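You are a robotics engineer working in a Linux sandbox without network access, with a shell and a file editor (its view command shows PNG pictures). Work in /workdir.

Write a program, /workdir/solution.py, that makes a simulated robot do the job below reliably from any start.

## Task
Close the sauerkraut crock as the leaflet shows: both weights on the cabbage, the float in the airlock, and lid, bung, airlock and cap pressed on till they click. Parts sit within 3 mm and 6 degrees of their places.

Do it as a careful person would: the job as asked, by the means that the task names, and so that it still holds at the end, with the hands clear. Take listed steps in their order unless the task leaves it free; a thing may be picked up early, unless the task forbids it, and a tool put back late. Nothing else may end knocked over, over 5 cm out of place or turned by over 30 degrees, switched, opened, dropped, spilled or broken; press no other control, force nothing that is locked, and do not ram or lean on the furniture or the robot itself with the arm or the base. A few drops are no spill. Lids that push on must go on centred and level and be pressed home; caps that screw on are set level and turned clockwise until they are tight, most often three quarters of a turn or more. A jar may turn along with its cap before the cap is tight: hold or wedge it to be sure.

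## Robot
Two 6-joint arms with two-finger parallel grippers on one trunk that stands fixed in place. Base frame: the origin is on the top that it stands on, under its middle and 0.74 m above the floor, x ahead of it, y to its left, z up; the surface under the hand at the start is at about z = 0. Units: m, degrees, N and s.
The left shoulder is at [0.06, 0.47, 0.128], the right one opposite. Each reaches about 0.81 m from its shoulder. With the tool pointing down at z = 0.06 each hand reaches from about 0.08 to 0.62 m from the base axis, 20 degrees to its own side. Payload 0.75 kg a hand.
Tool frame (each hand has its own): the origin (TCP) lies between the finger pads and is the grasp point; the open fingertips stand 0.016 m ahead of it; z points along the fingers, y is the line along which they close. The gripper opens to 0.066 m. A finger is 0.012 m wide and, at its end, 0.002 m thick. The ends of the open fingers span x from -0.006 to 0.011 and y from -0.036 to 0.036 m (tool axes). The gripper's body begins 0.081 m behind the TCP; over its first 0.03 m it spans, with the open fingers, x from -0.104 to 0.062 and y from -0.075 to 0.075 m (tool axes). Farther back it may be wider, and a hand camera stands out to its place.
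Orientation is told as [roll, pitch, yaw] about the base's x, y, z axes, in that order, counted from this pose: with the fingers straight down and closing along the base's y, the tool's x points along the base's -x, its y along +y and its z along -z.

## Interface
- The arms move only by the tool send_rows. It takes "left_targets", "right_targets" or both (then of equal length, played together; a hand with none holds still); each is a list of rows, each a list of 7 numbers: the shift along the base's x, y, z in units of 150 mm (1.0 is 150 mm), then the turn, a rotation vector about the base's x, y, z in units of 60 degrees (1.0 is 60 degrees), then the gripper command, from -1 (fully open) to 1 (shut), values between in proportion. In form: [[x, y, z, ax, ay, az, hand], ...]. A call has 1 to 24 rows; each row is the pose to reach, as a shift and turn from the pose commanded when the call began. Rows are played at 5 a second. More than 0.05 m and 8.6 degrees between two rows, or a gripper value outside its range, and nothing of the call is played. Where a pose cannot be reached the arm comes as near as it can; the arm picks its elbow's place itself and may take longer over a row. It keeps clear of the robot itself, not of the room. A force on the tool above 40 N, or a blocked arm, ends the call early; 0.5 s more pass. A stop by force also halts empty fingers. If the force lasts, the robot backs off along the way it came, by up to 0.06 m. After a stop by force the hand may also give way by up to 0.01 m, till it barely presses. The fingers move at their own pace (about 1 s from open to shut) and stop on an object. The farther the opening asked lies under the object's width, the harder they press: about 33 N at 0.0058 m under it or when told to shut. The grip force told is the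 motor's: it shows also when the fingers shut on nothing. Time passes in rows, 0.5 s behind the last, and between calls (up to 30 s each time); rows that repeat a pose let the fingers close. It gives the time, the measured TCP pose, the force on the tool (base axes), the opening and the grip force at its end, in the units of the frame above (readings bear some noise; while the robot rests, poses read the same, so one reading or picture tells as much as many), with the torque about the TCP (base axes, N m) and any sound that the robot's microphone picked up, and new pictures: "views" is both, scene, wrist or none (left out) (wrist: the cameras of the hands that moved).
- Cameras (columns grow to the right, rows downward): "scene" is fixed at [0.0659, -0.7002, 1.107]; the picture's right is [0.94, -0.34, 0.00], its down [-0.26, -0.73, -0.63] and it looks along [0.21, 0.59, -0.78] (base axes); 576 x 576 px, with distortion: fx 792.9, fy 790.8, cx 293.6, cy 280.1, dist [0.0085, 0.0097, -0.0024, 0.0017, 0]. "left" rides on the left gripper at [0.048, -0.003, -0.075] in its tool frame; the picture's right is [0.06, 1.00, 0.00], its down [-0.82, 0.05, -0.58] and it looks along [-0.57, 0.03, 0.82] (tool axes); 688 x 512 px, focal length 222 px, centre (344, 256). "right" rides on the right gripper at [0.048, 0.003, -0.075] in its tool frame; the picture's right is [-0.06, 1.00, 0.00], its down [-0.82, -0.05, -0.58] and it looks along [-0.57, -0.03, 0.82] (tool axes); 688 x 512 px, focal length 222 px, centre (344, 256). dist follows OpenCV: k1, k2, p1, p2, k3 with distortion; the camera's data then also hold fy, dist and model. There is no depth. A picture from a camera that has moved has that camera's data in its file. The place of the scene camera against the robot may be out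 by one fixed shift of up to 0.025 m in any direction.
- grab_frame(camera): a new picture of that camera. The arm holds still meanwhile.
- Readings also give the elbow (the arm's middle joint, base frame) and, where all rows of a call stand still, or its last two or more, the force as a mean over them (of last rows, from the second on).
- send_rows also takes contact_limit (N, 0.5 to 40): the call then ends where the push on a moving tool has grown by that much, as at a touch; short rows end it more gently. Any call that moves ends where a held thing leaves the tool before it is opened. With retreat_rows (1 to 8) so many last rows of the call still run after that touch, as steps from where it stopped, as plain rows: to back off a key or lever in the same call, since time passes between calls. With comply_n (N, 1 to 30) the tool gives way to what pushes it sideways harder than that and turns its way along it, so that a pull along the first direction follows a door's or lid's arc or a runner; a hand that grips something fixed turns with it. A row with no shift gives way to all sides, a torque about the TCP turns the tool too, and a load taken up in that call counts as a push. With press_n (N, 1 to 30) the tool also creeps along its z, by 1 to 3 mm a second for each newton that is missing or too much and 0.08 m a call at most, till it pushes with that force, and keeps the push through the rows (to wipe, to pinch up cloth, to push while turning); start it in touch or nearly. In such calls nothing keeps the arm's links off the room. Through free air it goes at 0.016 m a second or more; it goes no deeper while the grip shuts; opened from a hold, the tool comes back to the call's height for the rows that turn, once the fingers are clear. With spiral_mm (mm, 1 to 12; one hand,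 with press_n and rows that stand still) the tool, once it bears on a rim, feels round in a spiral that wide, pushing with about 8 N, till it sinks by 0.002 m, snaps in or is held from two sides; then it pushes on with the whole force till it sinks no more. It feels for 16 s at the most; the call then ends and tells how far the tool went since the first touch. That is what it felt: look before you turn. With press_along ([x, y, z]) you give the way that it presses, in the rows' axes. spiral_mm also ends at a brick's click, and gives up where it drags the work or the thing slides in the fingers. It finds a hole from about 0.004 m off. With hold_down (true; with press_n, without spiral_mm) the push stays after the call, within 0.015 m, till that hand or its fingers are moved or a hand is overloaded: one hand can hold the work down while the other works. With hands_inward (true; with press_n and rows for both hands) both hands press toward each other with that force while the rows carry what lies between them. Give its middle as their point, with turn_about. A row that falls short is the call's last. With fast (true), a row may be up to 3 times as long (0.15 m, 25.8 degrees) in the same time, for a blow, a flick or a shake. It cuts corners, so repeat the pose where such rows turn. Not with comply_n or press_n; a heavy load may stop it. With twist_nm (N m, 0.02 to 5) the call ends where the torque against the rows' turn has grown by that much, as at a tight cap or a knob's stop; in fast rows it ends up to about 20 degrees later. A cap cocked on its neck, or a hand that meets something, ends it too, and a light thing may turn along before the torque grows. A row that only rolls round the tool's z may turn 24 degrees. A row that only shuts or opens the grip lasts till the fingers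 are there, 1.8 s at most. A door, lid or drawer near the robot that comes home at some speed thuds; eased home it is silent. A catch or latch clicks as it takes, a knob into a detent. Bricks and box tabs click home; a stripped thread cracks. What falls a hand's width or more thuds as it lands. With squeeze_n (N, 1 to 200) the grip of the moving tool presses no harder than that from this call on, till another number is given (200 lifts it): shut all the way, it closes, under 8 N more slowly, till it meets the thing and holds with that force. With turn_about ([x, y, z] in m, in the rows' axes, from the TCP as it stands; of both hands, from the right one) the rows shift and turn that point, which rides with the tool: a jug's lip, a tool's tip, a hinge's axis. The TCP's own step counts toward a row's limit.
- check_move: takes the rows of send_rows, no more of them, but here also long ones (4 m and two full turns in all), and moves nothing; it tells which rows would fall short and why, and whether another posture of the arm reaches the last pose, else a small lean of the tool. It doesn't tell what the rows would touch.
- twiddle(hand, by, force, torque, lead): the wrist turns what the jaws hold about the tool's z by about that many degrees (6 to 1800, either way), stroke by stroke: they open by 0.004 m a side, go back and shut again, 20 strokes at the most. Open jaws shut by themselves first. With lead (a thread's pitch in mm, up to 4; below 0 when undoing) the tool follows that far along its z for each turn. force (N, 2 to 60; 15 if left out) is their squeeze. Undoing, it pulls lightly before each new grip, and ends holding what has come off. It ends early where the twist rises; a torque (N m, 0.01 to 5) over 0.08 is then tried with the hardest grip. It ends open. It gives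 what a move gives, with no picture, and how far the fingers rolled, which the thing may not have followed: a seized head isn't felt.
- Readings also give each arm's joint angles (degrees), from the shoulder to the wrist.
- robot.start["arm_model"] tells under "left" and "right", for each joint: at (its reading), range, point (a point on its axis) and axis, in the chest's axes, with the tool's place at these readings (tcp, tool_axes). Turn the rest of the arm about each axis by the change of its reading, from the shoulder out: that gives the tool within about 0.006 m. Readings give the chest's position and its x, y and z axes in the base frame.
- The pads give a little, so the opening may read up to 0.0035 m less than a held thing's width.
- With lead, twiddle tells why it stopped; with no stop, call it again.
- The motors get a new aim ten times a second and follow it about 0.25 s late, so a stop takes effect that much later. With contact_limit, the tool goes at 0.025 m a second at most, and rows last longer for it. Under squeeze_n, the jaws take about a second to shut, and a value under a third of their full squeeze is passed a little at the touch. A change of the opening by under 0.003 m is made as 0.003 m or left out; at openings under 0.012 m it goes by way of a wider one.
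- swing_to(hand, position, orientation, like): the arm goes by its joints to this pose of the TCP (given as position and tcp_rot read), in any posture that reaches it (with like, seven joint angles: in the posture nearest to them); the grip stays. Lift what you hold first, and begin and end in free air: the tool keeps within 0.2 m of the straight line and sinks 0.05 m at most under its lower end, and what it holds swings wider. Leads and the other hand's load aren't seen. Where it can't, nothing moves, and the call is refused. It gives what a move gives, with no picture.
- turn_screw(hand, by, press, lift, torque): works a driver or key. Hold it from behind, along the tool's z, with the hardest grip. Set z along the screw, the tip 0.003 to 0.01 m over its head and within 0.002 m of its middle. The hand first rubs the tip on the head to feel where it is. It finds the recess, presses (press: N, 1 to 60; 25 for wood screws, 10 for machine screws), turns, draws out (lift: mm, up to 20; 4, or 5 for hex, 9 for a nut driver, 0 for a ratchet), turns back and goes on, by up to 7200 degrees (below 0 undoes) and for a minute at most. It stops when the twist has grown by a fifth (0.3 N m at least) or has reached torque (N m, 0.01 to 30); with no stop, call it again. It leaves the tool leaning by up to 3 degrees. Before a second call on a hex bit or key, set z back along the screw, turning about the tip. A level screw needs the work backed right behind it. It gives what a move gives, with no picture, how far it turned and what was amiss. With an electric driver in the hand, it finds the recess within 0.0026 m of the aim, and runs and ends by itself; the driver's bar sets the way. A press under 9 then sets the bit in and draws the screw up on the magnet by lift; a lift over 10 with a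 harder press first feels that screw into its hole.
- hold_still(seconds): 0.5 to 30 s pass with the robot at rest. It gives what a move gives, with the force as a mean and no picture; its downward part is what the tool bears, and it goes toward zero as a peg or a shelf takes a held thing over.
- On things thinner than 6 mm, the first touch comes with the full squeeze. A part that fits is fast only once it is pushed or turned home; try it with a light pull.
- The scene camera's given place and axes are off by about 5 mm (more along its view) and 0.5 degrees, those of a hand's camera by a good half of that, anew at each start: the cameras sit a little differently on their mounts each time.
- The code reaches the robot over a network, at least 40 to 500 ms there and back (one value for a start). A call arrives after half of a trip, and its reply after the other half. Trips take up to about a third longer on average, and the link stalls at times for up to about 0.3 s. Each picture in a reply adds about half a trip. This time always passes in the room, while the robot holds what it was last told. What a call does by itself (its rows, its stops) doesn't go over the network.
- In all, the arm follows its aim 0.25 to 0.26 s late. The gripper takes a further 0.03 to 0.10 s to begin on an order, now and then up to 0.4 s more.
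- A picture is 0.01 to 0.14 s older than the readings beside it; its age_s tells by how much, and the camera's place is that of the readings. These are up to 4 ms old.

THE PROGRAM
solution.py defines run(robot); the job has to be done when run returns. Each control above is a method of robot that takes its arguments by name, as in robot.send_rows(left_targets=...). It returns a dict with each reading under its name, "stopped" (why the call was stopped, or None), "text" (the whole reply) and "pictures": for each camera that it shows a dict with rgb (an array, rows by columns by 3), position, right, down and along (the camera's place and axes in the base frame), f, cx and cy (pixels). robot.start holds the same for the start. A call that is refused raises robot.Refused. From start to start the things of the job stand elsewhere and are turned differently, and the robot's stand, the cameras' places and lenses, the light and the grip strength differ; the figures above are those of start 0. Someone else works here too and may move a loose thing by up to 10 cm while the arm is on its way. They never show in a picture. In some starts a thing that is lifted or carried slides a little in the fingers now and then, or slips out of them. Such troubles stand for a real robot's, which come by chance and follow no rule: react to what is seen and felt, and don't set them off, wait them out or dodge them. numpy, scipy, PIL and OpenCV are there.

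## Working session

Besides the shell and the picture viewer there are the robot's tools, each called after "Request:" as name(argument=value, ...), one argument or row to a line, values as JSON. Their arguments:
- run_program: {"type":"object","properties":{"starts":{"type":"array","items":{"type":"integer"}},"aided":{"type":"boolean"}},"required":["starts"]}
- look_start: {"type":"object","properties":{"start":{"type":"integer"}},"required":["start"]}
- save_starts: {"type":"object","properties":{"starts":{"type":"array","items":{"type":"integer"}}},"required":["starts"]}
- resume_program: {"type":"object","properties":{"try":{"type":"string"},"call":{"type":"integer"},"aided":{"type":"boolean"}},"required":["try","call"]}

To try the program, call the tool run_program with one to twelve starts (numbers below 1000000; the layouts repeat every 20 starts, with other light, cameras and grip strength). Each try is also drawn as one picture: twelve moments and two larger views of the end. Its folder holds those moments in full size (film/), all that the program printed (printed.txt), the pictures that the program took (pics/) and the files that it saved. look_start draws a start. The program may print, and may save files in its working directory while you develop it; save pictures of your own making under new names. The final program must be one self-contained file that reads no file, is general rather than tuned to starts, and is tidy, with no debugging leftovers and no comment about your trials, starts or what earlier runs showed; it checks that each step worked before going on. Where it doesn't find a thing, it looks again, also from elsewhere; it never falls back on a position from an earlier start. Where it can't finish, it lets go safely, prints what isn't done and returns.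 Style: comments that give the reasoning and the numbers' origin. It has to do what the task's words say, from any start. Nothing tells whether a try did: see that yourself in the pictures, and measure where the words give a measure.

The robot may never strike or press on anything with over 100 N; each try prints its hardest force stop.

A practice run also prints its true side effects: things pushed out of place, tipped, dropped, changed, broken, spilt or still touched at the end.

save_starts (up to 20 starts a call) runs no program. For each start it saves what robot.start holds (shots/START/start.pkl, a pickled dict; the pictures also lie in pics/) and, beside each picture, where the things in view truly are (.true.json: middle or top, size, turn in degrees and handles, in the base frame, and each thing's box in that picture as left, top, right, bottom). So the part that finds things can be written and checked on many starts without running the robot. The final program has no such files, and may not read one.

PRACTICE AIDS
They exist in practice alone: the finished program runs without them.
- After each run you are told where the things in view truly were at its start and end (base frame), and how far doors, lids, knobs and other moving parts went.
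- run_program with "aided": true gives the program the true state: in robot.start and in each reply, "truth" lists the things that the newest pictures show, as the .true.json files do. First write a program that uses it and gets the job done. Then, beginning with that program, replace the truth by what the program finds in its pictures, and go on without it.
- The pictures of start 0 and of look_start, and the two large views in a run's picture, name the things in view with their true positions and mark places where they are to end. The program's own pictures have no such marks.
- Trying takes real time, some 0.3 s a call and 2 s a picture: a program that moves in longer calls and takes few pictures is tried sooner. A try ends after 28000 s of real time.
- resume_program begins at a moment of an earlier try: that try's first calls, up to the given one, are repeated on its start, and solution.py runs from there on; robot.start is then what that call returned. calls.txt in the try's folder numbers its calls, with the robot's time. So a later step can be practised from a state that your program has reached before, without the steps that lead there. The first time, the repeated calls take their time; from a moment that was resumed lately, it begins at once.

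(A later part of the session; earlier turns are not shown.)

View /workdir/runs/002_start14/pics/000_scene.png

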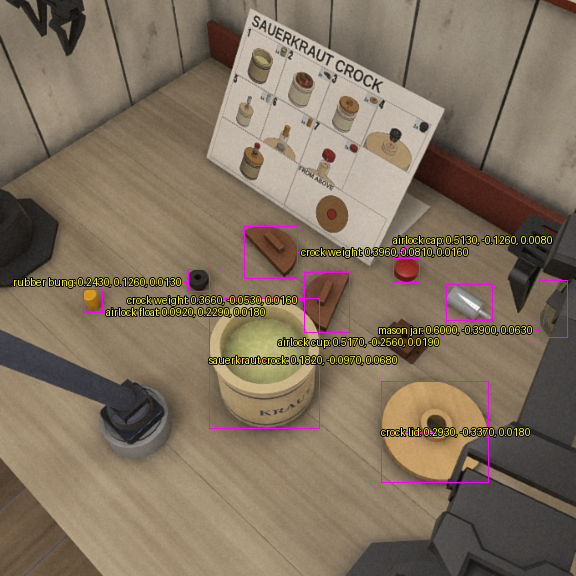

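View /workdir/tmp/wr0.png

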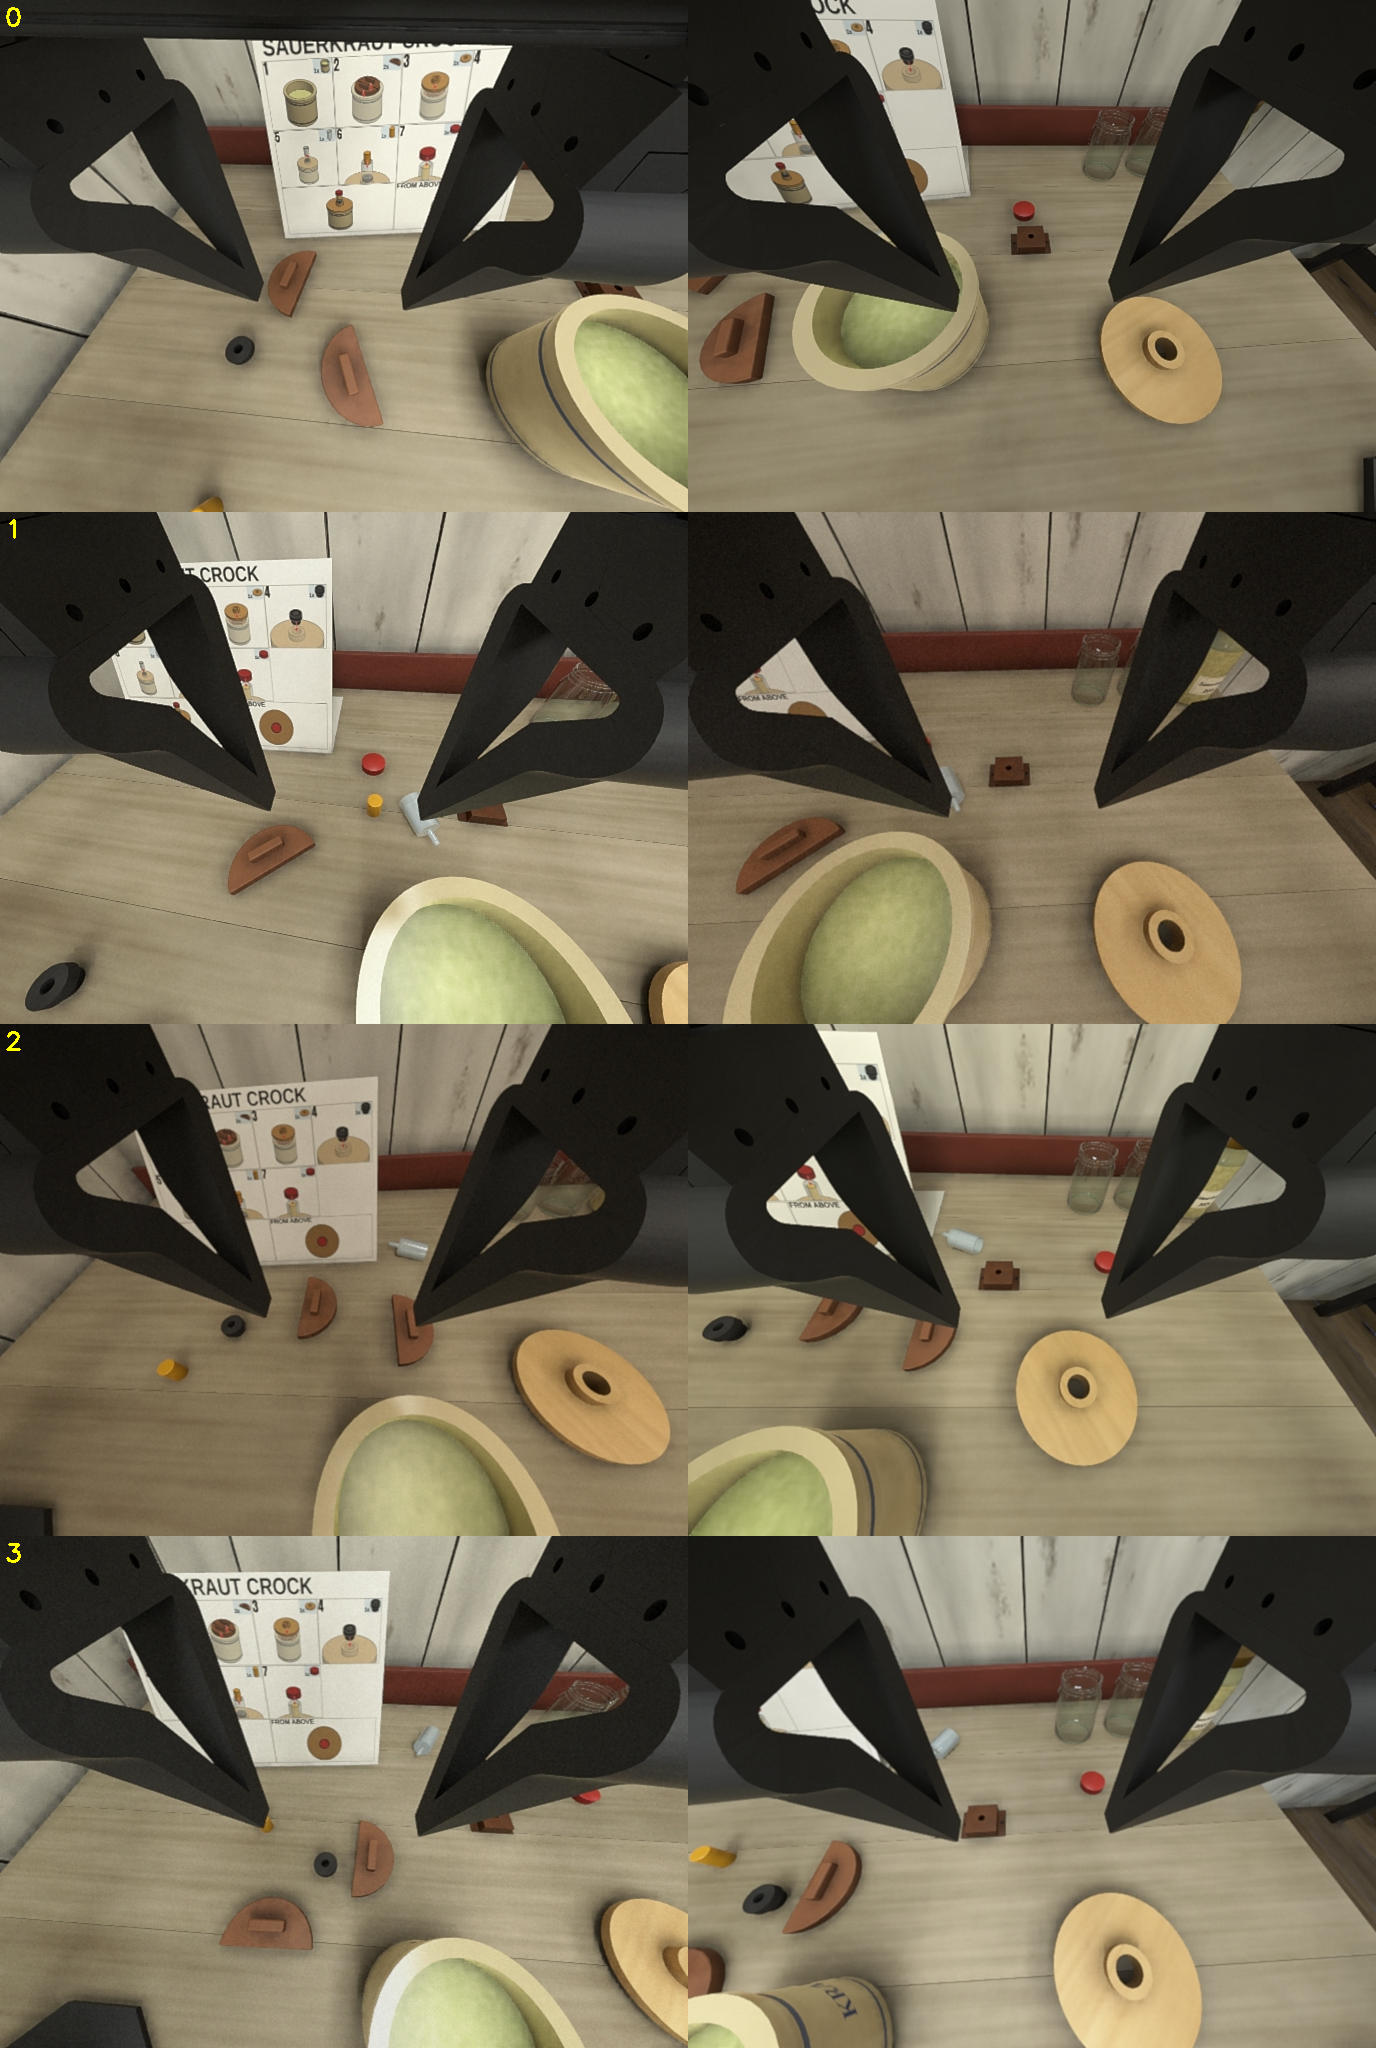

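```bash
mkdir -p /workdir/dev && cd /workdir/dev && cat > kin0.py <<'EOF'
import pickle, numpy as np
from scipy.spatial.transform import Rotation as Rot
np.set_printoptions(precision=4,suppress=True,linewidth=150)
for s in [0,1,13,14]:
    d=pickle.load(open(f'../shots/{s}/start.pkl','rb'))
    for side in ['left','right']:
        m=d['arm_model'][side]
        P=np.array(m['point']);A=np.array(m['axis']);q=np.radians(m['at'])
        tcp=np.array(m['tcp']);R=np.array(m['tool_axes']).T
        # un-rotate to zero readings
        for i in range(7):
            if i==2: continue
            r=Rot.from_rotvec(-q[i]*A[i]/np.linalg.norm(A[i])).as_matrix()
            for j in range(i+1,7):
                P[j]=P[i]+r@(P[j]-P[i]);A[j]=r@A[j]
            tcp=P[i]+r@(tcp-P[i]);R=r@R
        if s<2: print(s,side);print(np.hstack([P,A]));print(tcp);print(R)
        pc=d['pictures'][side]
        Rt=Rot.from_euler('xyz',d[side+'_tcp_rot'],degrees=True).as_matrix()@np.diag([-1,1,-1])
        print(s,side,'cam in tool',Rt.T@(pc['position']-d[side+'_position']),Rt.T@pc['right'],Rt.T@pc['down'],Rt.T@pc['along'],pc['f'],pc['cx'],pc['cy'],list(pc))
for s in range(20):
    d=pickle.load(open(f'../shots/{s}/start.pkl','rb'))
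    print(s,[ (c,p['f'],p['cx'],p['cy'],p.get('dist'),p.get('model'),p['rgb'].shape[:2]) for c,p in d['pictures'].items() if c!='right'],d['chest position'])
EOF
python3 kin0.py
```

```text
0 left
[[ 0.06    0.47   -0.048   0.      0.     -1.    ]
 [ 0.06    0.47    0.     -0.0001  1.      0.    ]
 [ 0.06    0.47    0.      0.      0.      0.    ]
 [ 0.1195  0.47    0.3    -0.0001  1.      0.    ]
 [ 0.1194  0.47    0.5001  0.0001  0.0001 -1.    ]
 [ 0.1195  0.47    0.6    -0.      1.      0.    ]
 [ 0.1194  0.47    0.7047  0.0001 -0.     -1.    ]]
[0.1194 0.47   0.7998]
[[ 1.      0.0008 -0.0009]
 [-0.0007  1.      0.    ]
 [ 0.0009  0.      1.    ]]
0 left cam in tool [ 0.0471 -0.0028 -0.075 ] [ 0.0611  0.9981 -0.0006] [-0.8161  0.0495 -0.5757] [-0.5747  0.0356  0.8176] 222.4 344.0 256.0 ['position', 'right', 'down', 'along', 'f', 'cx', 'cy', 'age_s', 'rgb']
0 right
[[ 0.06   -0.47   -0.048   0.      0.      1.    ]
 [ 0.06   -0.47   -0.     -0.      1.      0.    ]
 [ 0.06   -0.47   -0.      0.      0.      0.    ]
 [ 0.1195 -0.47    0.3    -0.      1.     -0.    ]
 [ 0.1195 -0.47    0.5    -0.0001  0.      1.    ]
 [ 0.1195 -0.4699  0.6001 -0.0001  1.     -0.    ]
 [ 0.1195 -0.47    0.7048 -0.0001  0.      1.    ]]
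[ 0.1194 -0.47    0.7998]
[[ 1.     -0.0009 -0.0009]
 [ 0.001   1.      0.    ]
 [ 0.0009 -0.      1.    ]]
0 right cam in tool [ 0.048   0.0027 -0.0753] [-0.0592  0.9982 -0.0023] [-0.8164 -0.0497 -0.5752] [-0.5744 -0.0322  0.818 ] 222.4 344.0 256.0 ['position', 'right', 'down', 'along', 'f', 'cx', 'cy', 'age_s', 'rgb']
1 left
[[ 0.06    0.47   -0.048   0.      0.     -1.    ]
 [ 0.06    0.47    0.     -0.      1.      0.    ]
 [ 0.06    0.47    0.      0.      0.      0.    ]
 [ 0.1195  0.47    0.3    -0.      1.      0.    ]
 [ 0.1196  0.47    0.5001 -0.     -0.0001 -1.    ]
 [ 0.1195  0.4701  0.6001 -0.      1.     -0.    ]
 [ 0.1195  0.4701  0.7048 -0.0001 -0.     -1.    ]]
[0.1194 0.4701 0.7998]
[[ 1.      0.0007 -0.0007]
 [-0.0007  1.      0.    ]
 [ 0.0008 -0.      1.    ]]
1 left cam in tool [ 0.0468 -0.0022 -0.0752] [ 0.0601  0.9982 -0.0003] [-0.8167  0.049  -0.5749] [-0.5739  0.0347  0.8182] 222.4 344.0 256.0 ['position', 'right', 'down', 'along', 'f', 'cx', 'cy', 'age_s', 'rgb']
1 right
[[ 0.06   -0.47   -0.048   0.      0.      1.    ]
 [ 0.06   -0.47    0.      0.      1.      0.    ]
 [ 0.06   -0.47    0.      0.      0.      0.    ]
 [ 0.1196 -0.47    0.3001  0.      1.     -0.    ]
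 [ 0.1195 -0.47    0.5    -0.     -0.0001  1.    ]
 [ 0.1196 -0.47    0.6001  0.      1.      0.0001]
 [ 0.1196 -0.47    0.7049  0.0001 -0.0002  1.    ]]
[ 0.1195 -0.47    0.7998]
[[ 1.     -0.0006 -0.0006]
 [ 0.0006  1.     -0.0001]
 [ 0.0007  0.0002  1.    ]]
1 right cam in tool [ 0.048   0.0026 -0.0752] [-0.0597  0.9982 -0.0011] [-0.8162 -0.0495 -0.5756] [-0.5746 -0.0334  0.8178] 222.4 344.0 256.0 ['position', 'right', 'down', 'along', 'f', 'cx', 'cy', 'age_s', 'rgb']
13 left cam in tool [ 0.0478 -0.0026 -0.0752] [0.0582 0.9983 0.0012] [-0.8156  0.0482 -0.5765] [-0.5756  0.0326  0.817 ] 222.4 344.0 256.0 ['position', 'right', 'down', 'along', 'f', 'cx', 'cy', 'age_s', 'rgb']
13 right cam in tool [ 0.0474  0.0028 -0.0754] [-0.0613  0.9981  0.    ] [-0.8152 -0.05   -0.577 ] [-0.576  -0.0353  0.8166] 222.4 344.0 256.0 ['position', 'right', 'down', 'along', 'f', 'cx', 'cy', 'age_s', 'rgb']
14 left cam in tool [ 0.0469 -0.0026 -0.0748] [ 0.0589  0.9982 -0.0008] [-0.8168  0.0478 -0.5749] [-0.574   0.0345  0.8181] 222.4 344.0 256.0 ['position', 'right', 'down', 'along', 'f', 'cx', 'cy', 'age_s', 'rgb']
14 right cam in tool [ 0.048   0.0031 -0.0755] [-0.0609  0.9981  0.0003] [-0.8164 -0.0496 -0.5754] [-0.5743 -0.0353  0.8179] 222.4 344.0 256.0 ['position', 'right', 'down', 'along', 'f', 'cx', 'cy', 'age_s', 'rgb']
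0 [('scene', 792.9, 293.6, 280.1, array([ 0.0085,  0.0097, -0.0024,  0.0017,  0.    ]), 'radial', (576, 576)), ('left', 222.4, 344.0, 256.0, None, None, (512, 688))] [-0.0001, 0.0001, 0.128]
1 [('scene', 292.0, 293.6, 280.1, array([ 0.0085,  0.0097, -0.0024,  0.0017,  0.    ]), 'radial', (576, 576)), ('left', 222.4, 344.0, 256.0, None, None, (512, 688))] [0.0001, -0.0001, 0.1281]
2 [('scene', 623.2, 293.6, 280.1, array([ 0.0085,  0.0097, -0.0024,  0.0017,  0.    ]), 'radial', (576, 576)), ('left', 222.4, 344.0, 256.0, None, None, (512, 688))] [-0.0001, 0.0, 0.128]
3 [('scene', 792.9, 293.6, 280.1, array([ 0.0085,  0.0097, -0.0024,  0.0017,  0.    ]), 'radial', (576, 576)), ('left', 222.4, 344.0, 256.0, None, None, (512, 688))] [-0.0003, 0.0, 0.1279]
4 [('scene', 792.9, 293.6, 280.1, array([ 0.0085,  0.0097, -0.0024,  0.0017,  0.    ]), 'radial', (576, 576)), ('left', 222.4, 344.0, 256.0, None, None, (512, 688))] [-0.0, -0.0, 0.1279]
5 [('scene', 705.2, 293.6, 280.1, array([ 0.0085,  0.0097, -0.0024,  0.0017,  0.    ]), 'radial', (576, 576)), ('left', 222.4, 344.0, 256.0, None, None, (512, 688))] [0.0002, 0.0, 0.1282]
6 [('scene', 680.9, 293.6, 280.1, array([ 0.0085,  0.0097, -0.0024,  0.0017,  0.    ]), 'radial', (576, 576)), ('left', 222.4, 344.0, 256.0, None, None, (512, 688))] [-0.0, -0.0001, 0.1281]
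7 [('scene', 585.3, 293.6, 280.1, array([ 0.0085,  0.0097, -0.0024,  0.0017,  0.    ]), 'radial', (576, 576)), ('left', 222.4, 344.0, 256.0, None, None, (512, 688))] [0.0001, 0.0001, 0.1282]
8 [('scene', 749.6, 293.6, 280.1, array([ 0.0085,  0.0097, -0.0024,  0.0017,  0.    ]), 'radial', (576, 576)), ('left', 222.4, 344.0, 256.0, None, None, (512, 688))] [-0.0001, -0.0001, 0.1279]
9 [('scene', 696.4, 293.6, 280.1, array([ 0.0085,  0.0097, -0.0024,  0.0017,  0.    ]), 'radial', (576, 576)), ('left', 222.4, 344.0, 256.0, None, None, (512, 688))] [-0.0001, 0.0, 0.1278]
10 [('scene', 792.9, 293.6, 280.1, array([ 0.0085,  0.0097, -0.0024,  0.0017,  0.    ]), 'radial', (576, 576)), ('left', 222.4, 344.0, 256.0, None, None, (512, 688))] [0.0001, 0.0, 0.128]
11 [('scene', 629.6, 293.6, 280.1, array([ 0.0085,  0.0097, -0.0024,  0.0017,  0.    ]), 'radial', (576, 576)), ('left', 222.4, 344.0, 256.0, None, None, (512, 688))] [-0.0001, -0.0001, 0.1279]
12 [('scene', 542.5, 293.6, 280.1, array([ 0.0085,  0.0097, -0.0024,  0.0017,  0.    ]), 'radial', (576, 576)), ('left', 222.4, 344.0, 256.0, None, None, (512, 688))] [0.0, -0.0001, 0.1281]
13 [('scene', 601.3, 293.6, 280.1, array([ 0.0085,  0.0097, -0.0024,  0.0017,  0.    ]), 'radial', (576, 576)), ('left', 222.4, 344.0, 256.0, None, None, (512, 688))] [0.0001, -0.0001, 0.1278]
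14 [('scene', 643.7, 293.6, 280.1, array([ 0.0085,  0.0097, -0.0024,  0.0017,  0.    ]), 'radial', (576, 576)), ('left', 222.4, 344.0, 256.0, None, None, (512, 688))] [-0.0, -0.0, 0.1279]
15 [('scene', 491.8, 293.6, 280.1, array([ 0.0085,  0.0097, -0.0024,  0.0017,  0.    ]), 'radial', (576, 576)), ('left', 222.4, 344.0, 256.0, None, None, (512, 688))] [0.0, 0.0, 0.1281]
16 [('scene', 773.1, 293.6, 280.1, array([ 0.0085,  0.0097, -0.0024,  0.0017,  0.    ]), 'radial', (576, 576)), ('left', 222.4, 344.0, 256.0, None, None, (512, 688))] [0.0003, 0.0001, 0.1281]
17 [('scene', 748.7, 293.6, 280.1, array([ 0.0085,  0.0097, -0.0024,  0.0017,  0.    ]), 'radial', (576, 576)), ('left', 222.4, 344.0, 256.0, None, None, (512, 688))] [-0.0, -0.0001, 0.1279]
18 [('scene', 524.9, 293.6, 280.1, array([ 0.0085,  0.0097, -0.0024,  0.0017,  0.    ]), 'radial', (576, 576)), ('left', 222.4, 344.0, 256.0, None, None, (512, 688))] [-0.0001, 0.0, 0.1282]
19 [('scene', 544.2, 293.6, 280.1, array([ 0.0085,  0.0097, -0.0024,  0.0017,  0.    ]), 'radial', (576, 576)), ('left', 222.4, 344.0, 256.0, None, None, (512, 688))] [0.0001, -0.0, 0.128]
```

```bash
cd /workdir/dev && cat > xlib.py <<'EOF'
import pickle, numpy as np, cv2
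from scipy.spatial.transform import Rotation as Rot
R0=np.diag([-1.,1,-1])
LOG=[]
def rv(v): return Rot.from_rotvec(v).as_matrix()
def logr(R): return Rot.from_matrix(R).as_rotvec()
def eul(r): return Rot.from_euler('xyz',r,degrees=True).as_matrix()@R0
def toolR(yaw,tilt,roll=0):
    """yaw: heading of -x tool; tilt: outward lean about closing axis"""
    return rv([0,0,np.radians(yaw)])@rv([0,-np.radians(tilt),0])@R0@rv([0,0,np.radians(roll)])
CAM=np.array([0.048,0,-0.075]); ALONG=np.array([-0.5745,0,0.8185])
class X:
    def __init__(s,robot):
        s.r=robot; s.last=robot.start; s.g={'left':-1,'right':-1}; s.n=0
        s.rec('start',{},robot.start)
    def rec(s,name,kw,rep):
        d={k:v for k,v in rep.items() if k!='pictures'}
        d['pictures']={c:dict(p) for c,p in rep.get('pictures',{}).items()}
        for c,p in d['pictures'].items(): p['rgb']=cv2.imencode('.png',np.ascontiguousarray(p['rgb'][...,::-1]))[1]
        LOG.append((name,kw,d)); s.last=rep if 'left_position' in rep else s.last
    def call(s,name,**kw):
        rep=getattr(s.r,name)(**kw); s.rec(name,kw,rep); return rep
    def save(s): pickle.dump(LOG,open('log.pkl','wb'))
    def pose(s,side): return np.array(s.last[side+'_position']),eul(s.last[side+'_tcp_rot'])
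    def rel(s,side,dp,dr=(0,0,0),g=None,step=0.04,astep=7,hold=0,**kw):
        dp=np.array(dp,float);dr=np.array(dr,float)
        if g is not None: s.g[side]=g
        n=int(max(1,np.ceil(np.linalg.norm(dp)/step),np.ceil(np.degrees(np.linalg.norm(dr))/astep)))
        m=24-hold
        if n>m:
            s.rel(side,dp*m/n,dr*m/n,step=step*1.001,astep=astep*1.001,**kw); return s.rel(side,dp*(1-m/n),dr*(1-m/n),step=step,astep=astep,hold=hold,**kw)
        rows=[[*map(float,dp*i/n/0.15),*map(float,dr*i/n/np.radians(60)),float(s.g[side])] for i in range(1,n+1)]
        rows+=[rows[-1]]*hold
        kw.setdefault('views','none')
        rep=s.call('send_rows',**{side+'_targets':rows},**kw)
        if rep['stopped']: print('STOP',rep['stopped'])
        return rep
    def go(s,side,p,R,it=2,**kw):
        for i in range(it):
            p0,Rm=s.pose(side)
            rep=s.rel(side,np.array(p)-p0,logr(R@Rm.T),**kw)
            p0,Rm=s.pose(side)
            print(side,'go',i,np.round(p,3),'err mm',np.round((p0-p)*1e3,1),'deg',np.round(np.degrees(logr(Rm@R.T)),1),'F',rep[side+'_force'],'t',rep['time_s'])
        return rep
    def look(s,side,target,dist,yaw,tilt,roll=0,it=1):
        R=toolR(yaw,tilt,roll); cam=np.array(target)-dist*R@ALONG
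        s.go(side,cam-R@CAM,R,it=it)
        return s.call('grab_frame',camera=side)
def thing(rep,name,k=0): return [t for t in rep['truth'] if t['name']==name][k]
EOF
cat > e1.py <<'EOF'
def run(robot):
    x=X(robot)
    try:
        print(robot.start['truth'])
        for y in (0.33,0.22,0.11):
            for z in (0.19,):
                r=x.look('left',(0.50,y,z),0.17,0,25,it=2)
        print(r.keys()); print(r['text'])
        for y in (0.11,0.22,0.33):
            r=x.look('left',(0.465,y,0.09),0.17,0,20,it=2)
        x.go('left',(0.25,0.3,0.2),toolR(0,0))
        for t,d in (((0.211,0.254,0.026),0.135),((0.065,0.306,0.036),0.135),((0.258,0.114,0.03),0.15),((0.081,0.132,0.03),0.15)):
            x.look('left',t,d+0.05,-40,-20,it=1)
            x.look('left',t,d,-40,-20,it=2)
            x.look('left',t,d+0.05,-40,-20,it=1)
        x.go('left',(0.15,0.1,0.25),toolR(-60,0),it=1)
        x.look('left',(0.22,-0.06,0.135),0.2,-70,0,it=2)
        x.go('left',(0.2,0.4,0.25),toolR(-20,0),it=1)
        x.look('right',(0.298,-0.463,0.03),0.2,0,-20,it=2)
        x.look('right',(0.298,-0.463,0.03),0.15,0,20,it=2)
        x.go('right',(0.3,-0.25,0.2),toolR(40,0),it=1)
        x.look('right',(0.372,-0.035,0.016),0.14,30,0,it=2)
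        x.look('right',(0.39,-0.18,0.03),0.15,30,0,it=2)
        x.go('right',(0.15,-0.25,0.22),toolR(80,0),it=1)
        x.look('right',(0.095,-0.118,0.019),0.14,83,15,it=2)
        x.look('right',(0.095,-0.118,0.019),0.14,83,-25,it=2)
        x.go('right',(0.15,-0.25,0.22),toolR(80,0),it=1)
        x.call('grab_frame',camera='scene')
    finally:
        x.save()
EOF
cat xlib.py e1.py > ../solution.py
```

```text
(no output)
```

Request:
run_program(
  starts=[13],
  aided=true,
)

```text
start 13: the program ran to its end; ended at 88 s after 75 calls; force stops 0; side effects: none; picture: runs/003_start13/film.png
truly, at the start (base frame, m): sauerkraut crock middle [0.22, -0.06, 0.068], turned -90.0 degrees; crock weight middle [0.081, 0.132, 0.016], turned -70.0 degrees; crock weight middle [0.258, 0.114, 0.016], turned -30.0 degrees; airlock float middle [0.065, 0.306, 0.018], turned -50.0 degrees; crock lid middle [0.298, -0.463, 0.018], turned -44.0 degrees; rubber bung middle [0.211, 0.254, 0.013], turned 100.0 degrees; airlock cup middle [0.095, -0.118, 0.019], turned 83.0 degrees; airlock cap middle [0.372, -0.035, 0.008], turned -136.0 degrees; mason jar middle [0.55, -0.39, 0.063], turned -99.0 degrees; leaflet middle [0.531, 0.193, 0.133], turned -88.0 degrees
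truly, at the end (base frame, m): sauerkraut crock middle [0.228, -0.041, 0.068], turned -99.0 degrees; crock weight middle [0.081, 0.132, 0.016], turned -70.0 degrees; crock weight middle [0.258, 0.114, 0.016], turned -30.0 degrees; airlock float middle [0.065, 0.306, 0.018], turned -50.0 degrees; crock lid middle [0.298, -0.463, 0.018], turned -44.0 degrees; rubber bung middle [0.211, 0.254, 0.013], turned 100.0 degrees; airlock cup middle [0.095, -0.118, 0.019], turned 83.0 degrees; airlock cap middle [0.372, -0.035, 0.008], turned -136.0 degrees; leaflet middle [0.531, 0.193, 0.133], turned -88.0 degrees; mason jar middle [0.55, -0.39, 0.063], turned -99.0 degrees
3.4] t 43.3
left go 0 [0.056 0.153 0.136] err mm [ 3.4 -2.   9.1] deg [-0.7 -1.  -0.1] F [1.8, -6.9, 0.3] t 45.6
left go 0 [0.066 0.145 0.088] err mm [-2.6  0.2  5.2] deg [-0.9 -0.2  0.1] F [-1.1, -0.7, 3.1] t 47.4
left go 1 [0.066 0.145 0.088] err mm [-1.4  1.2 -2. ] deg [0.1 0.1 0. ] F [-1.8, 1.2, 1.7] t 48.5
left go 0 [0.056 0.153 0.136] err mm [ 4.1  2.4 -7.3] deg [1.4 0.4 0.3] F [0.5, 0.8, -4.1] t 50.2
left go 0 [0.15 0.1  0.25] err mm [-5.9 -3.1  2.4] deg [-0.4  0.7 -0.1] F [-2.2, 6.8, -4.1] t 52.6
left go 0 [0.197 0.003 0.224] err mm [ 1.2  0.1 -1.9] deg [-0.   0.4  0. ] F [-3.9, 10.6, -5.2] t 54.1
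left go 1 [0.197 0.003 0.224] err mm [ 3.4 -0.6  0.6] deg [-0.1 -0.1  0. ] F [-3.0, 11.7, -5.5] t 55.2
STOP stopped in row 10 (left hand): the arm was blocked; the commanded pose is now the measured one
left go 0 [0.2  0.4  0.25] err mm [-1.000e-01 -1.071e+02 -3.800e+00] deg [  0.7  -0.  -13.8] F [-1.1, 4.2, -3.9] t 58.4
right go 0 [ 0.265 -0.463  0.136] err mm [-0.9  0.4  4.2] deg [ 0.1 -0.5 -0.1] F [-0.2, 0.5, 2.4] t 60.7
right go 1 [ 0.265 -0.463  0.136] err mm [-0.1 -0.4 -1.1] deg [-0.  -0.2 -0.1] F [0.3, 1.6, 2.3] t 61.7
right go 0 [ 0.246 -0.463  0.062] err mm [-1.5 -1.  -1.5] deg [-0.1  0.9  0.1] F [4.6, -1.3, 1.0] t 64.4
right go 1 [ 0.246 -0.463  0.062] err mm [-0.9 -0.7 -0.9] deg [ 0.1  0.1 -0.1] F [2.9, -0.8, 0.5] t 65.5
right go 0 [ 0.3  -0.25  0.2 ] err mm [-0.6 -1.3 -4.5] deg [ 0.   0.  -0.4] F [-2.9, -3.0, -2.4] t 68.2
right go 0 [ 0.344 -0.051  0.056] err mm [ 5.5 -4.3  0. ] deg [-0.5 -0.4  0.6] F [-3.4, -7.6, 0.7] t 70.5
right go 1 [ 0.344 -0.051  0.056] err mm [ 6.2 -3.9 -0.7] deg [-0.4 -0.2 -0.4] F [1.4, -6.5, 2.4] t 71.5
right go 0 [ 0.357 -0.199  0.078] err mm [-9.5 10.7 -3.6] deg [0.3 1.  0.2] F [4.6, 5.7, -1.6] t 73.8
right go 1 [ 0.357 -0.199  0.078] err mm [-1.5 -0.2  0.1] deg [0.2 0.3 0.1] F [5.6, 4.7, 0.1] t 74.9
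right go 0 [ 0.15 -0.25  0.22] err mm [ 1.3 -1.   4. ] deg [ 0.4  0.2 -0.3] F [0.8, 1.1, -1.9] t 78.0
right go 0 [ 0.09  -0.159  0.049] err mm [ 1.4 -2.8  6.7] deg [ 0.7 -0.2  0.2] F [0.9, -0.4, 1.9] t 80.0
right go 1 [ 0.09  -0.159  0.049] err mm [ 0.6 -1.4 -3.6] deg [-0.1 -0.2  0.1] F [0.6, -2.1, 2.1] t 81.0
right go 0 [ 0.093 -0.131  0.069] err mm [-13.4  -2.3   2.4] deg [-0.8  0.  -0.8] F [-8.1, -15.1, 6.4] t 83.5
right go 1 [ 0.093 -0.131  0.069] err mm [-6.9  3.6  2. ] deg [0.  0.1 1.4] F [-9.6, -10.4, 8.6] t 84.6
right go 0 [ 0.15 -0.25  0.22] err mm [19.3  4.9 -4.7] deg [ 0.5  0.1 -0.4] F [0.6, 4.2, 1.3] t 87.1
```

```bash
cd /workdir; ls runs/003_start13 runs/003_start13/pics | head -70; head -c 4500 runs/003_start13/printed.txt | tail -c 3300; head -5 runs/003_start13/calls.txt
```

```text
runs/003_start13:
calls.txt
film
film.png
log.pkl
pics
printed.txt
solution.py

runs/003_start13/pics:
000_left.json
000_left.png
000_right.json
000_right.png
000_scene.json
000_scene.png
003_left.json
003_left.png
007_left.json
007_left.png
010_left.json
010_left.png
014_left.json
014_left.png
017_left.json
017_left.png
021_left.json
021_left.png
026_left.json
026_left.png
029_left.json
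029_left.png
031_left.json
031_left.png
034_left.json
034_left.png
037_left.json
037_left.png
039_left.json
039_left.png
042_left.json
042_left.png
046_left.json
046_left.png
048_left.json
048_left.png
050_left.json
050_left.png
054_left.json
054_left.png
056_left.json
056_left.png
061_left.json
061_left.png
066_right.json
066_right.png
070_right.json
070_right.png
075_right.json
075_right.png
078_right.json
078_right.png
083_right.json
083_right.png
087_right.json
087_right.png
089_scene.json
089_scene.png
size': [0.08, 0.076, 0.125], 'yaw': -99.0, 'tilt': 0, 'foot_top_z': [0.0, 0.125]}, {'name': 'leaflet', 'centre': [0.531, 0.193, 0.133], 'size': [0.42, 0.193, 0.265], 'yaw': -88.0, 'tilt': 0, 'foot_top_z': [0.0, 0.265]}]
left go 0 [0.428 0.33  0.227] err mm [-1.4  1.7  1.3] deg [0.2 0.2 0.2] F [1.8, 0.8, 2.2] t 2.0
left go 1 [0.428 0.33  0.227] err mm [ 0.1  1.  -1.1] deg [ 0.1 -0.1  0.1] F [-0.4, 1.3, 0.9] t 3.0
left go 0 [0.428 0.22  0.227] err mm [-1.2  0.7 -6.2] deg [ 0.6  0.4 -0.3] F [-3.8, 5.3, -2.5] t 5.0
left go 1 [0.428 0.22  0.227] err mm [ 0.6 -0.6 -2.1] deg [ 0.3  0.1 -0.2] F [-4.5, 3.0, -3.7] t 6.1
left go 0 [0.428 0.11  0.227] err mm [ 0.2 -0.4  0.5] deg [ 0.2 -0.2 -0.1] F [-5.5, 7.6, -3.7] t 8.1
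left go 1 [0.428 0.11  0.227] err mm [ 1.9 -2.3  1.4] deg [-0.2 -0.5 -0.2] F [2.0, -2.1, 2.9] t 9.1
dict_keys(['stopped', 'text', 'taken', 'truth', 'pictures'])
taken
left go 0 [0.396 0.11  0.133] err mm [ 0.2  2.5 -6.1] deg [0.6 0.3 0.6] F [6.9, -6.8, -0.7] t 11.1
left go 1 [0.396 0.11  0.133] err mm [-1.7  2.6 -5.6] deg [0.5 0.7 0.6] F [-0.2, -0.1, -3.7] t 12.2
left go 0 [0.396 0.22  0.133] err mm [ 0.1 -6.7 10.5] deg [-1.1 -0.4 -0.2] F [4.5, -5.4, 0.4] t 14.2
left go 1 [0.396 0.22  0.133] err mm [-1.7 -0.6  2.1] deg [-0.2 -0.2 -0.5] F [3.8, -3.4, 0.5] t 15.4
left go 0 [0.396 0.33  0.133] err mm [0.9 1.4 1.5] deg [ 0.  -0.1  0.1] F [4.0, -3.8, 0.8] t 17.3
left go 1 [0.396 0.33  0.133] err mm [0.1 1.4 0.5] deg [-0.1 -0.1 -0. ] F [5.0, -2.8, 1.2] t 18.4
left go 0 [0.25 0.3  0.2 ] err mm [ 1.2  2.1 -2.9] deg [0.5 0.  0. ] F [-0.1, 0.6, -3.5] t 20.7
left go 1 [0.25 0.3  0.2 ] err mm [-1.1  0.   0.5] deg [0.3 0.1 0.2] F [0.3, 0.2, -3.6] t 21.7
left go 0 [0.189 0.272 0.118] err mm [ 3.3 -1.6  9.1] deg [-1.6  0.   1.3] F [1.0, -0.6, 2.4] t 24.0
left go 0 [0.199 0.264 0.069] err mm [-0.6 -0.5 -0.1] deg [ 0.1  0.3 -0.3] F [1.1, -1.1, 2.4] t 25.8
left go 1 [0.199 0.264 0.069] err mm [-0.4 -0.5 -1.4] deg [ 0.2  0.2 -0.3] F [0.7, -0.2, 3.0] t 26.8
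left go 0 [0.189 0.272 0.118] err mm [-1.9  4.3 -6.2] deg [ 0.7  0.7 -0.1] F [0.0, 1.5, -3.6] t 28.6
STOP stopped in row 4 (left hand): the arm was blocked (upper arm on something outside); the commanded pose is now the measured one
left go 0 [0.043 0.324 0.128] err mm [ 28.1 -12.   -0.7] deg [ 1.1 -0.7  1.8] F [6.9, -5.7, -1.7] t 31.0
left go 0 [0.053 0.316 0.079] err mm [ 2.3 -1.5  3.8] deg [-0.4 -0.3  0.4] F [0.5, -0.8, 2.3] t 32.7
left go 1 [0.053 0.316 0.079] err mm [-0.3  0.2 -1.4] deg [-0.1  0.1  0.5] F [1.0, -0.6, 3.0] t 33.8
STOP stopped in row 2 (left hand): the arm was blocked (upper arm on something outside); the commanded pose is now the measured one
left go 0 [0.043 0.324 0.128] err mm [  2.8  -1.  -26. ] deg [ 1.5  0.5 -0. ] F [0.2, -0.9, 0.6] t 35.8
left go 0 [0.233 0.135 0.136] err mm [-4.1  1.9 -6.2] deg [0.3 0.7 0.1] F [-3.6, 5.6, -1.9] t 38.5
left go 0 [0.243 0.127 0.088] err mm [ 0.2 -2.9  4. ] deg [-0.4 -0.2 -0. ] F [-0.4, 0.5, 0.9] t 40.4
left go 1 [0.243 0.127 0.088] err mm [ 0.7 -1.9 -0.2] deg [ 0.1 -0.2 -0.2] F [-0.7, -1.3, 2.9] t 41.5
left go 0 [0.233 0.135 0.136] err mm [  1.6   4.2 -11.9] deg [ 1.5  0.8 -0.2] F [0.9, 0.5, -3.4] t 43.3
left go 0 [0.056 0.153 0.136] err mm [ 3.4 -2.   9.1] deg [-0.7 -1.  -0.1] F [1.8, -6.9, 0.3] t 45.6
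left go 0 [0.066 0.145 0.088] err mm [-21 2.0 s send_rows
2 3.0 s send_rows
3 3.4 s grab_frame
4 5.0 s send_rows
5 6.1 s send_rows
```

View /workdir/runs/003_start13/film.png

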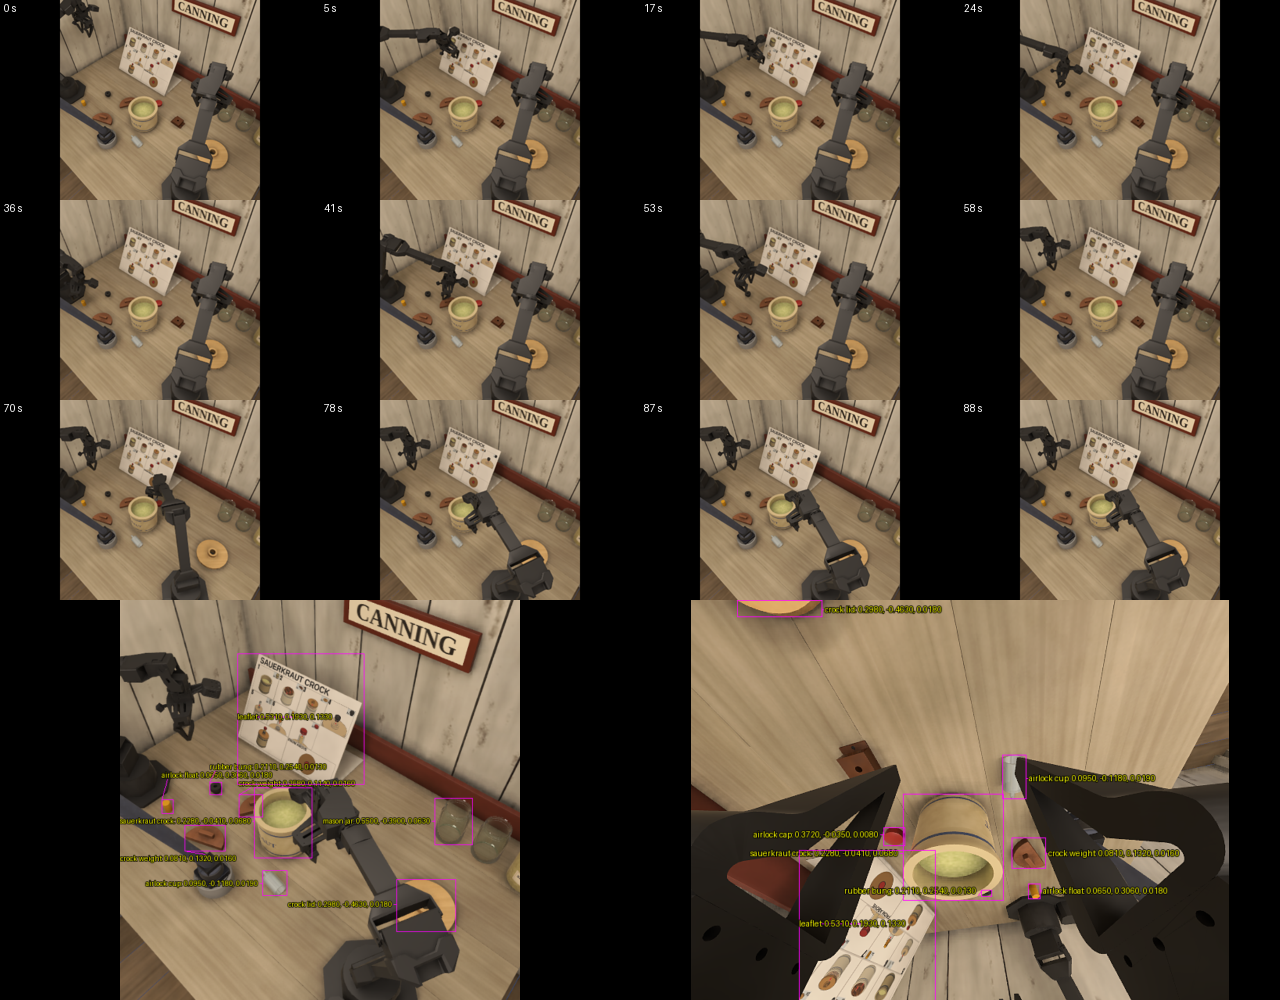

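```bash
cd /workdir; cat > dev/mont.py <<'EOF'
import sys,cv2,numpy as np,glob
def mont(ims,cols,labels=None):
    h=max(i.shape[0] for i in ims);w=max(i.shape[1] for i in ims)
    out=np.zeros((h*((len(ims)+cols-1)//cols),w*cols,3),np.uint8)
    for k,im in enumerate(ims):
        y,x=h*(k//cols),w*(k%cols); out[y:y+im.shape[0],x:x+im.shape[1]]=im
        if labels: cv2.putText(out,str(labels[k]),(x+4,y+16),0,0.5,(0,255,255),1,cv2.LINE_AA)
    return out
if __name__=='__main__':
    # run ids cols scale [x0 y0 x1 y1]
    run=glob.glob(f'/workdir/runs/{sys.argv[1]}*')[0]; ids=sys.argv[2].split(','); cols=int(sys.argv[3]); sc=float(sys.argv[4])
    ims=[]
    for i in ids:
        f=sorted(glob.glob(f'{run}/pics/{i}*.png'))[0]; im=cv2.imread(f)
        if 'scene' not in f: im=im[::-1,::-1]
        if len(sys.argv)>5:
            x0,y0,x1,y1=map(int,sys.argv[5:9]); im=im[y0:y1,x0:x1]
        ims.append(cv2.resize(im,None,fx=sc,fy=sc,interpolation=cv2.INTER_CUBIC if sc>1 else cv2.INTER_AREA))
    cv2.imwrite('/workdir/tmp/m.png',mont(ims,cols,ids))
EOF
python3 dev/mont.py 003 003,007,010,021,017,014 3 1.5 170 40 520 400
```

```text
(no output)
```

View /workdir/tmp/m.png

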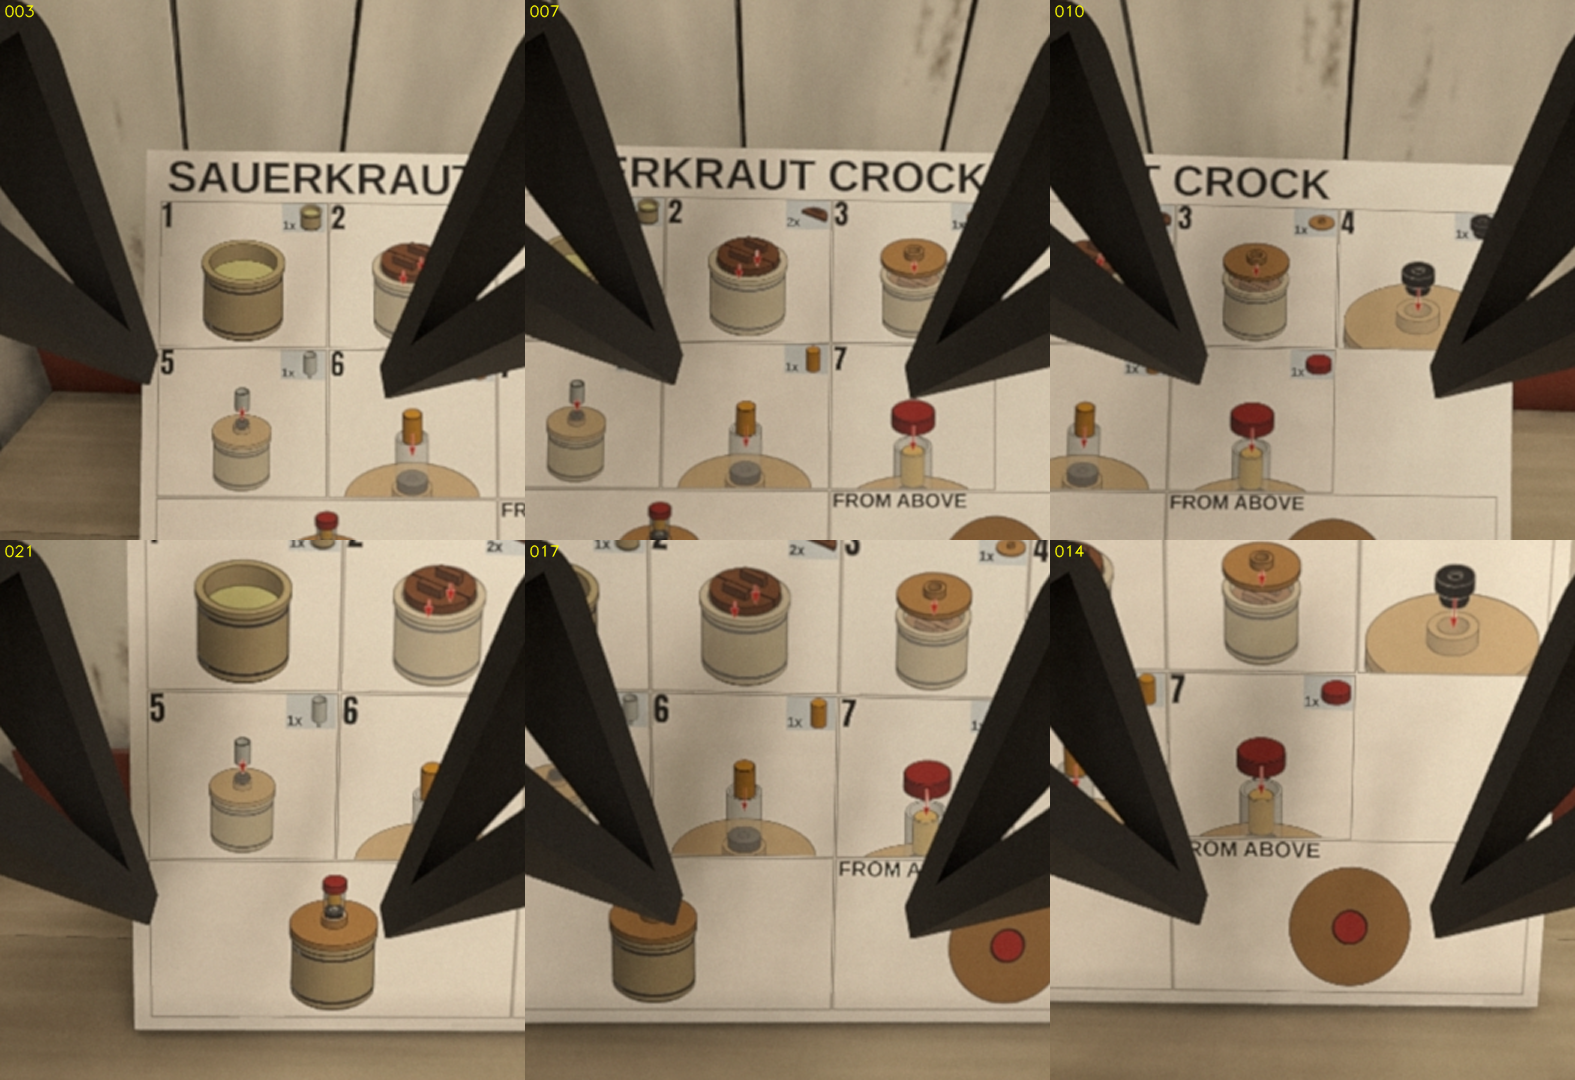

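```bash
cd /workdir; python3 dev/mont.py 003 029,037,048,054,061,066,070,075,078,083,087,089 4 1.25 184 110 504 430
```

```text
(no output)
```

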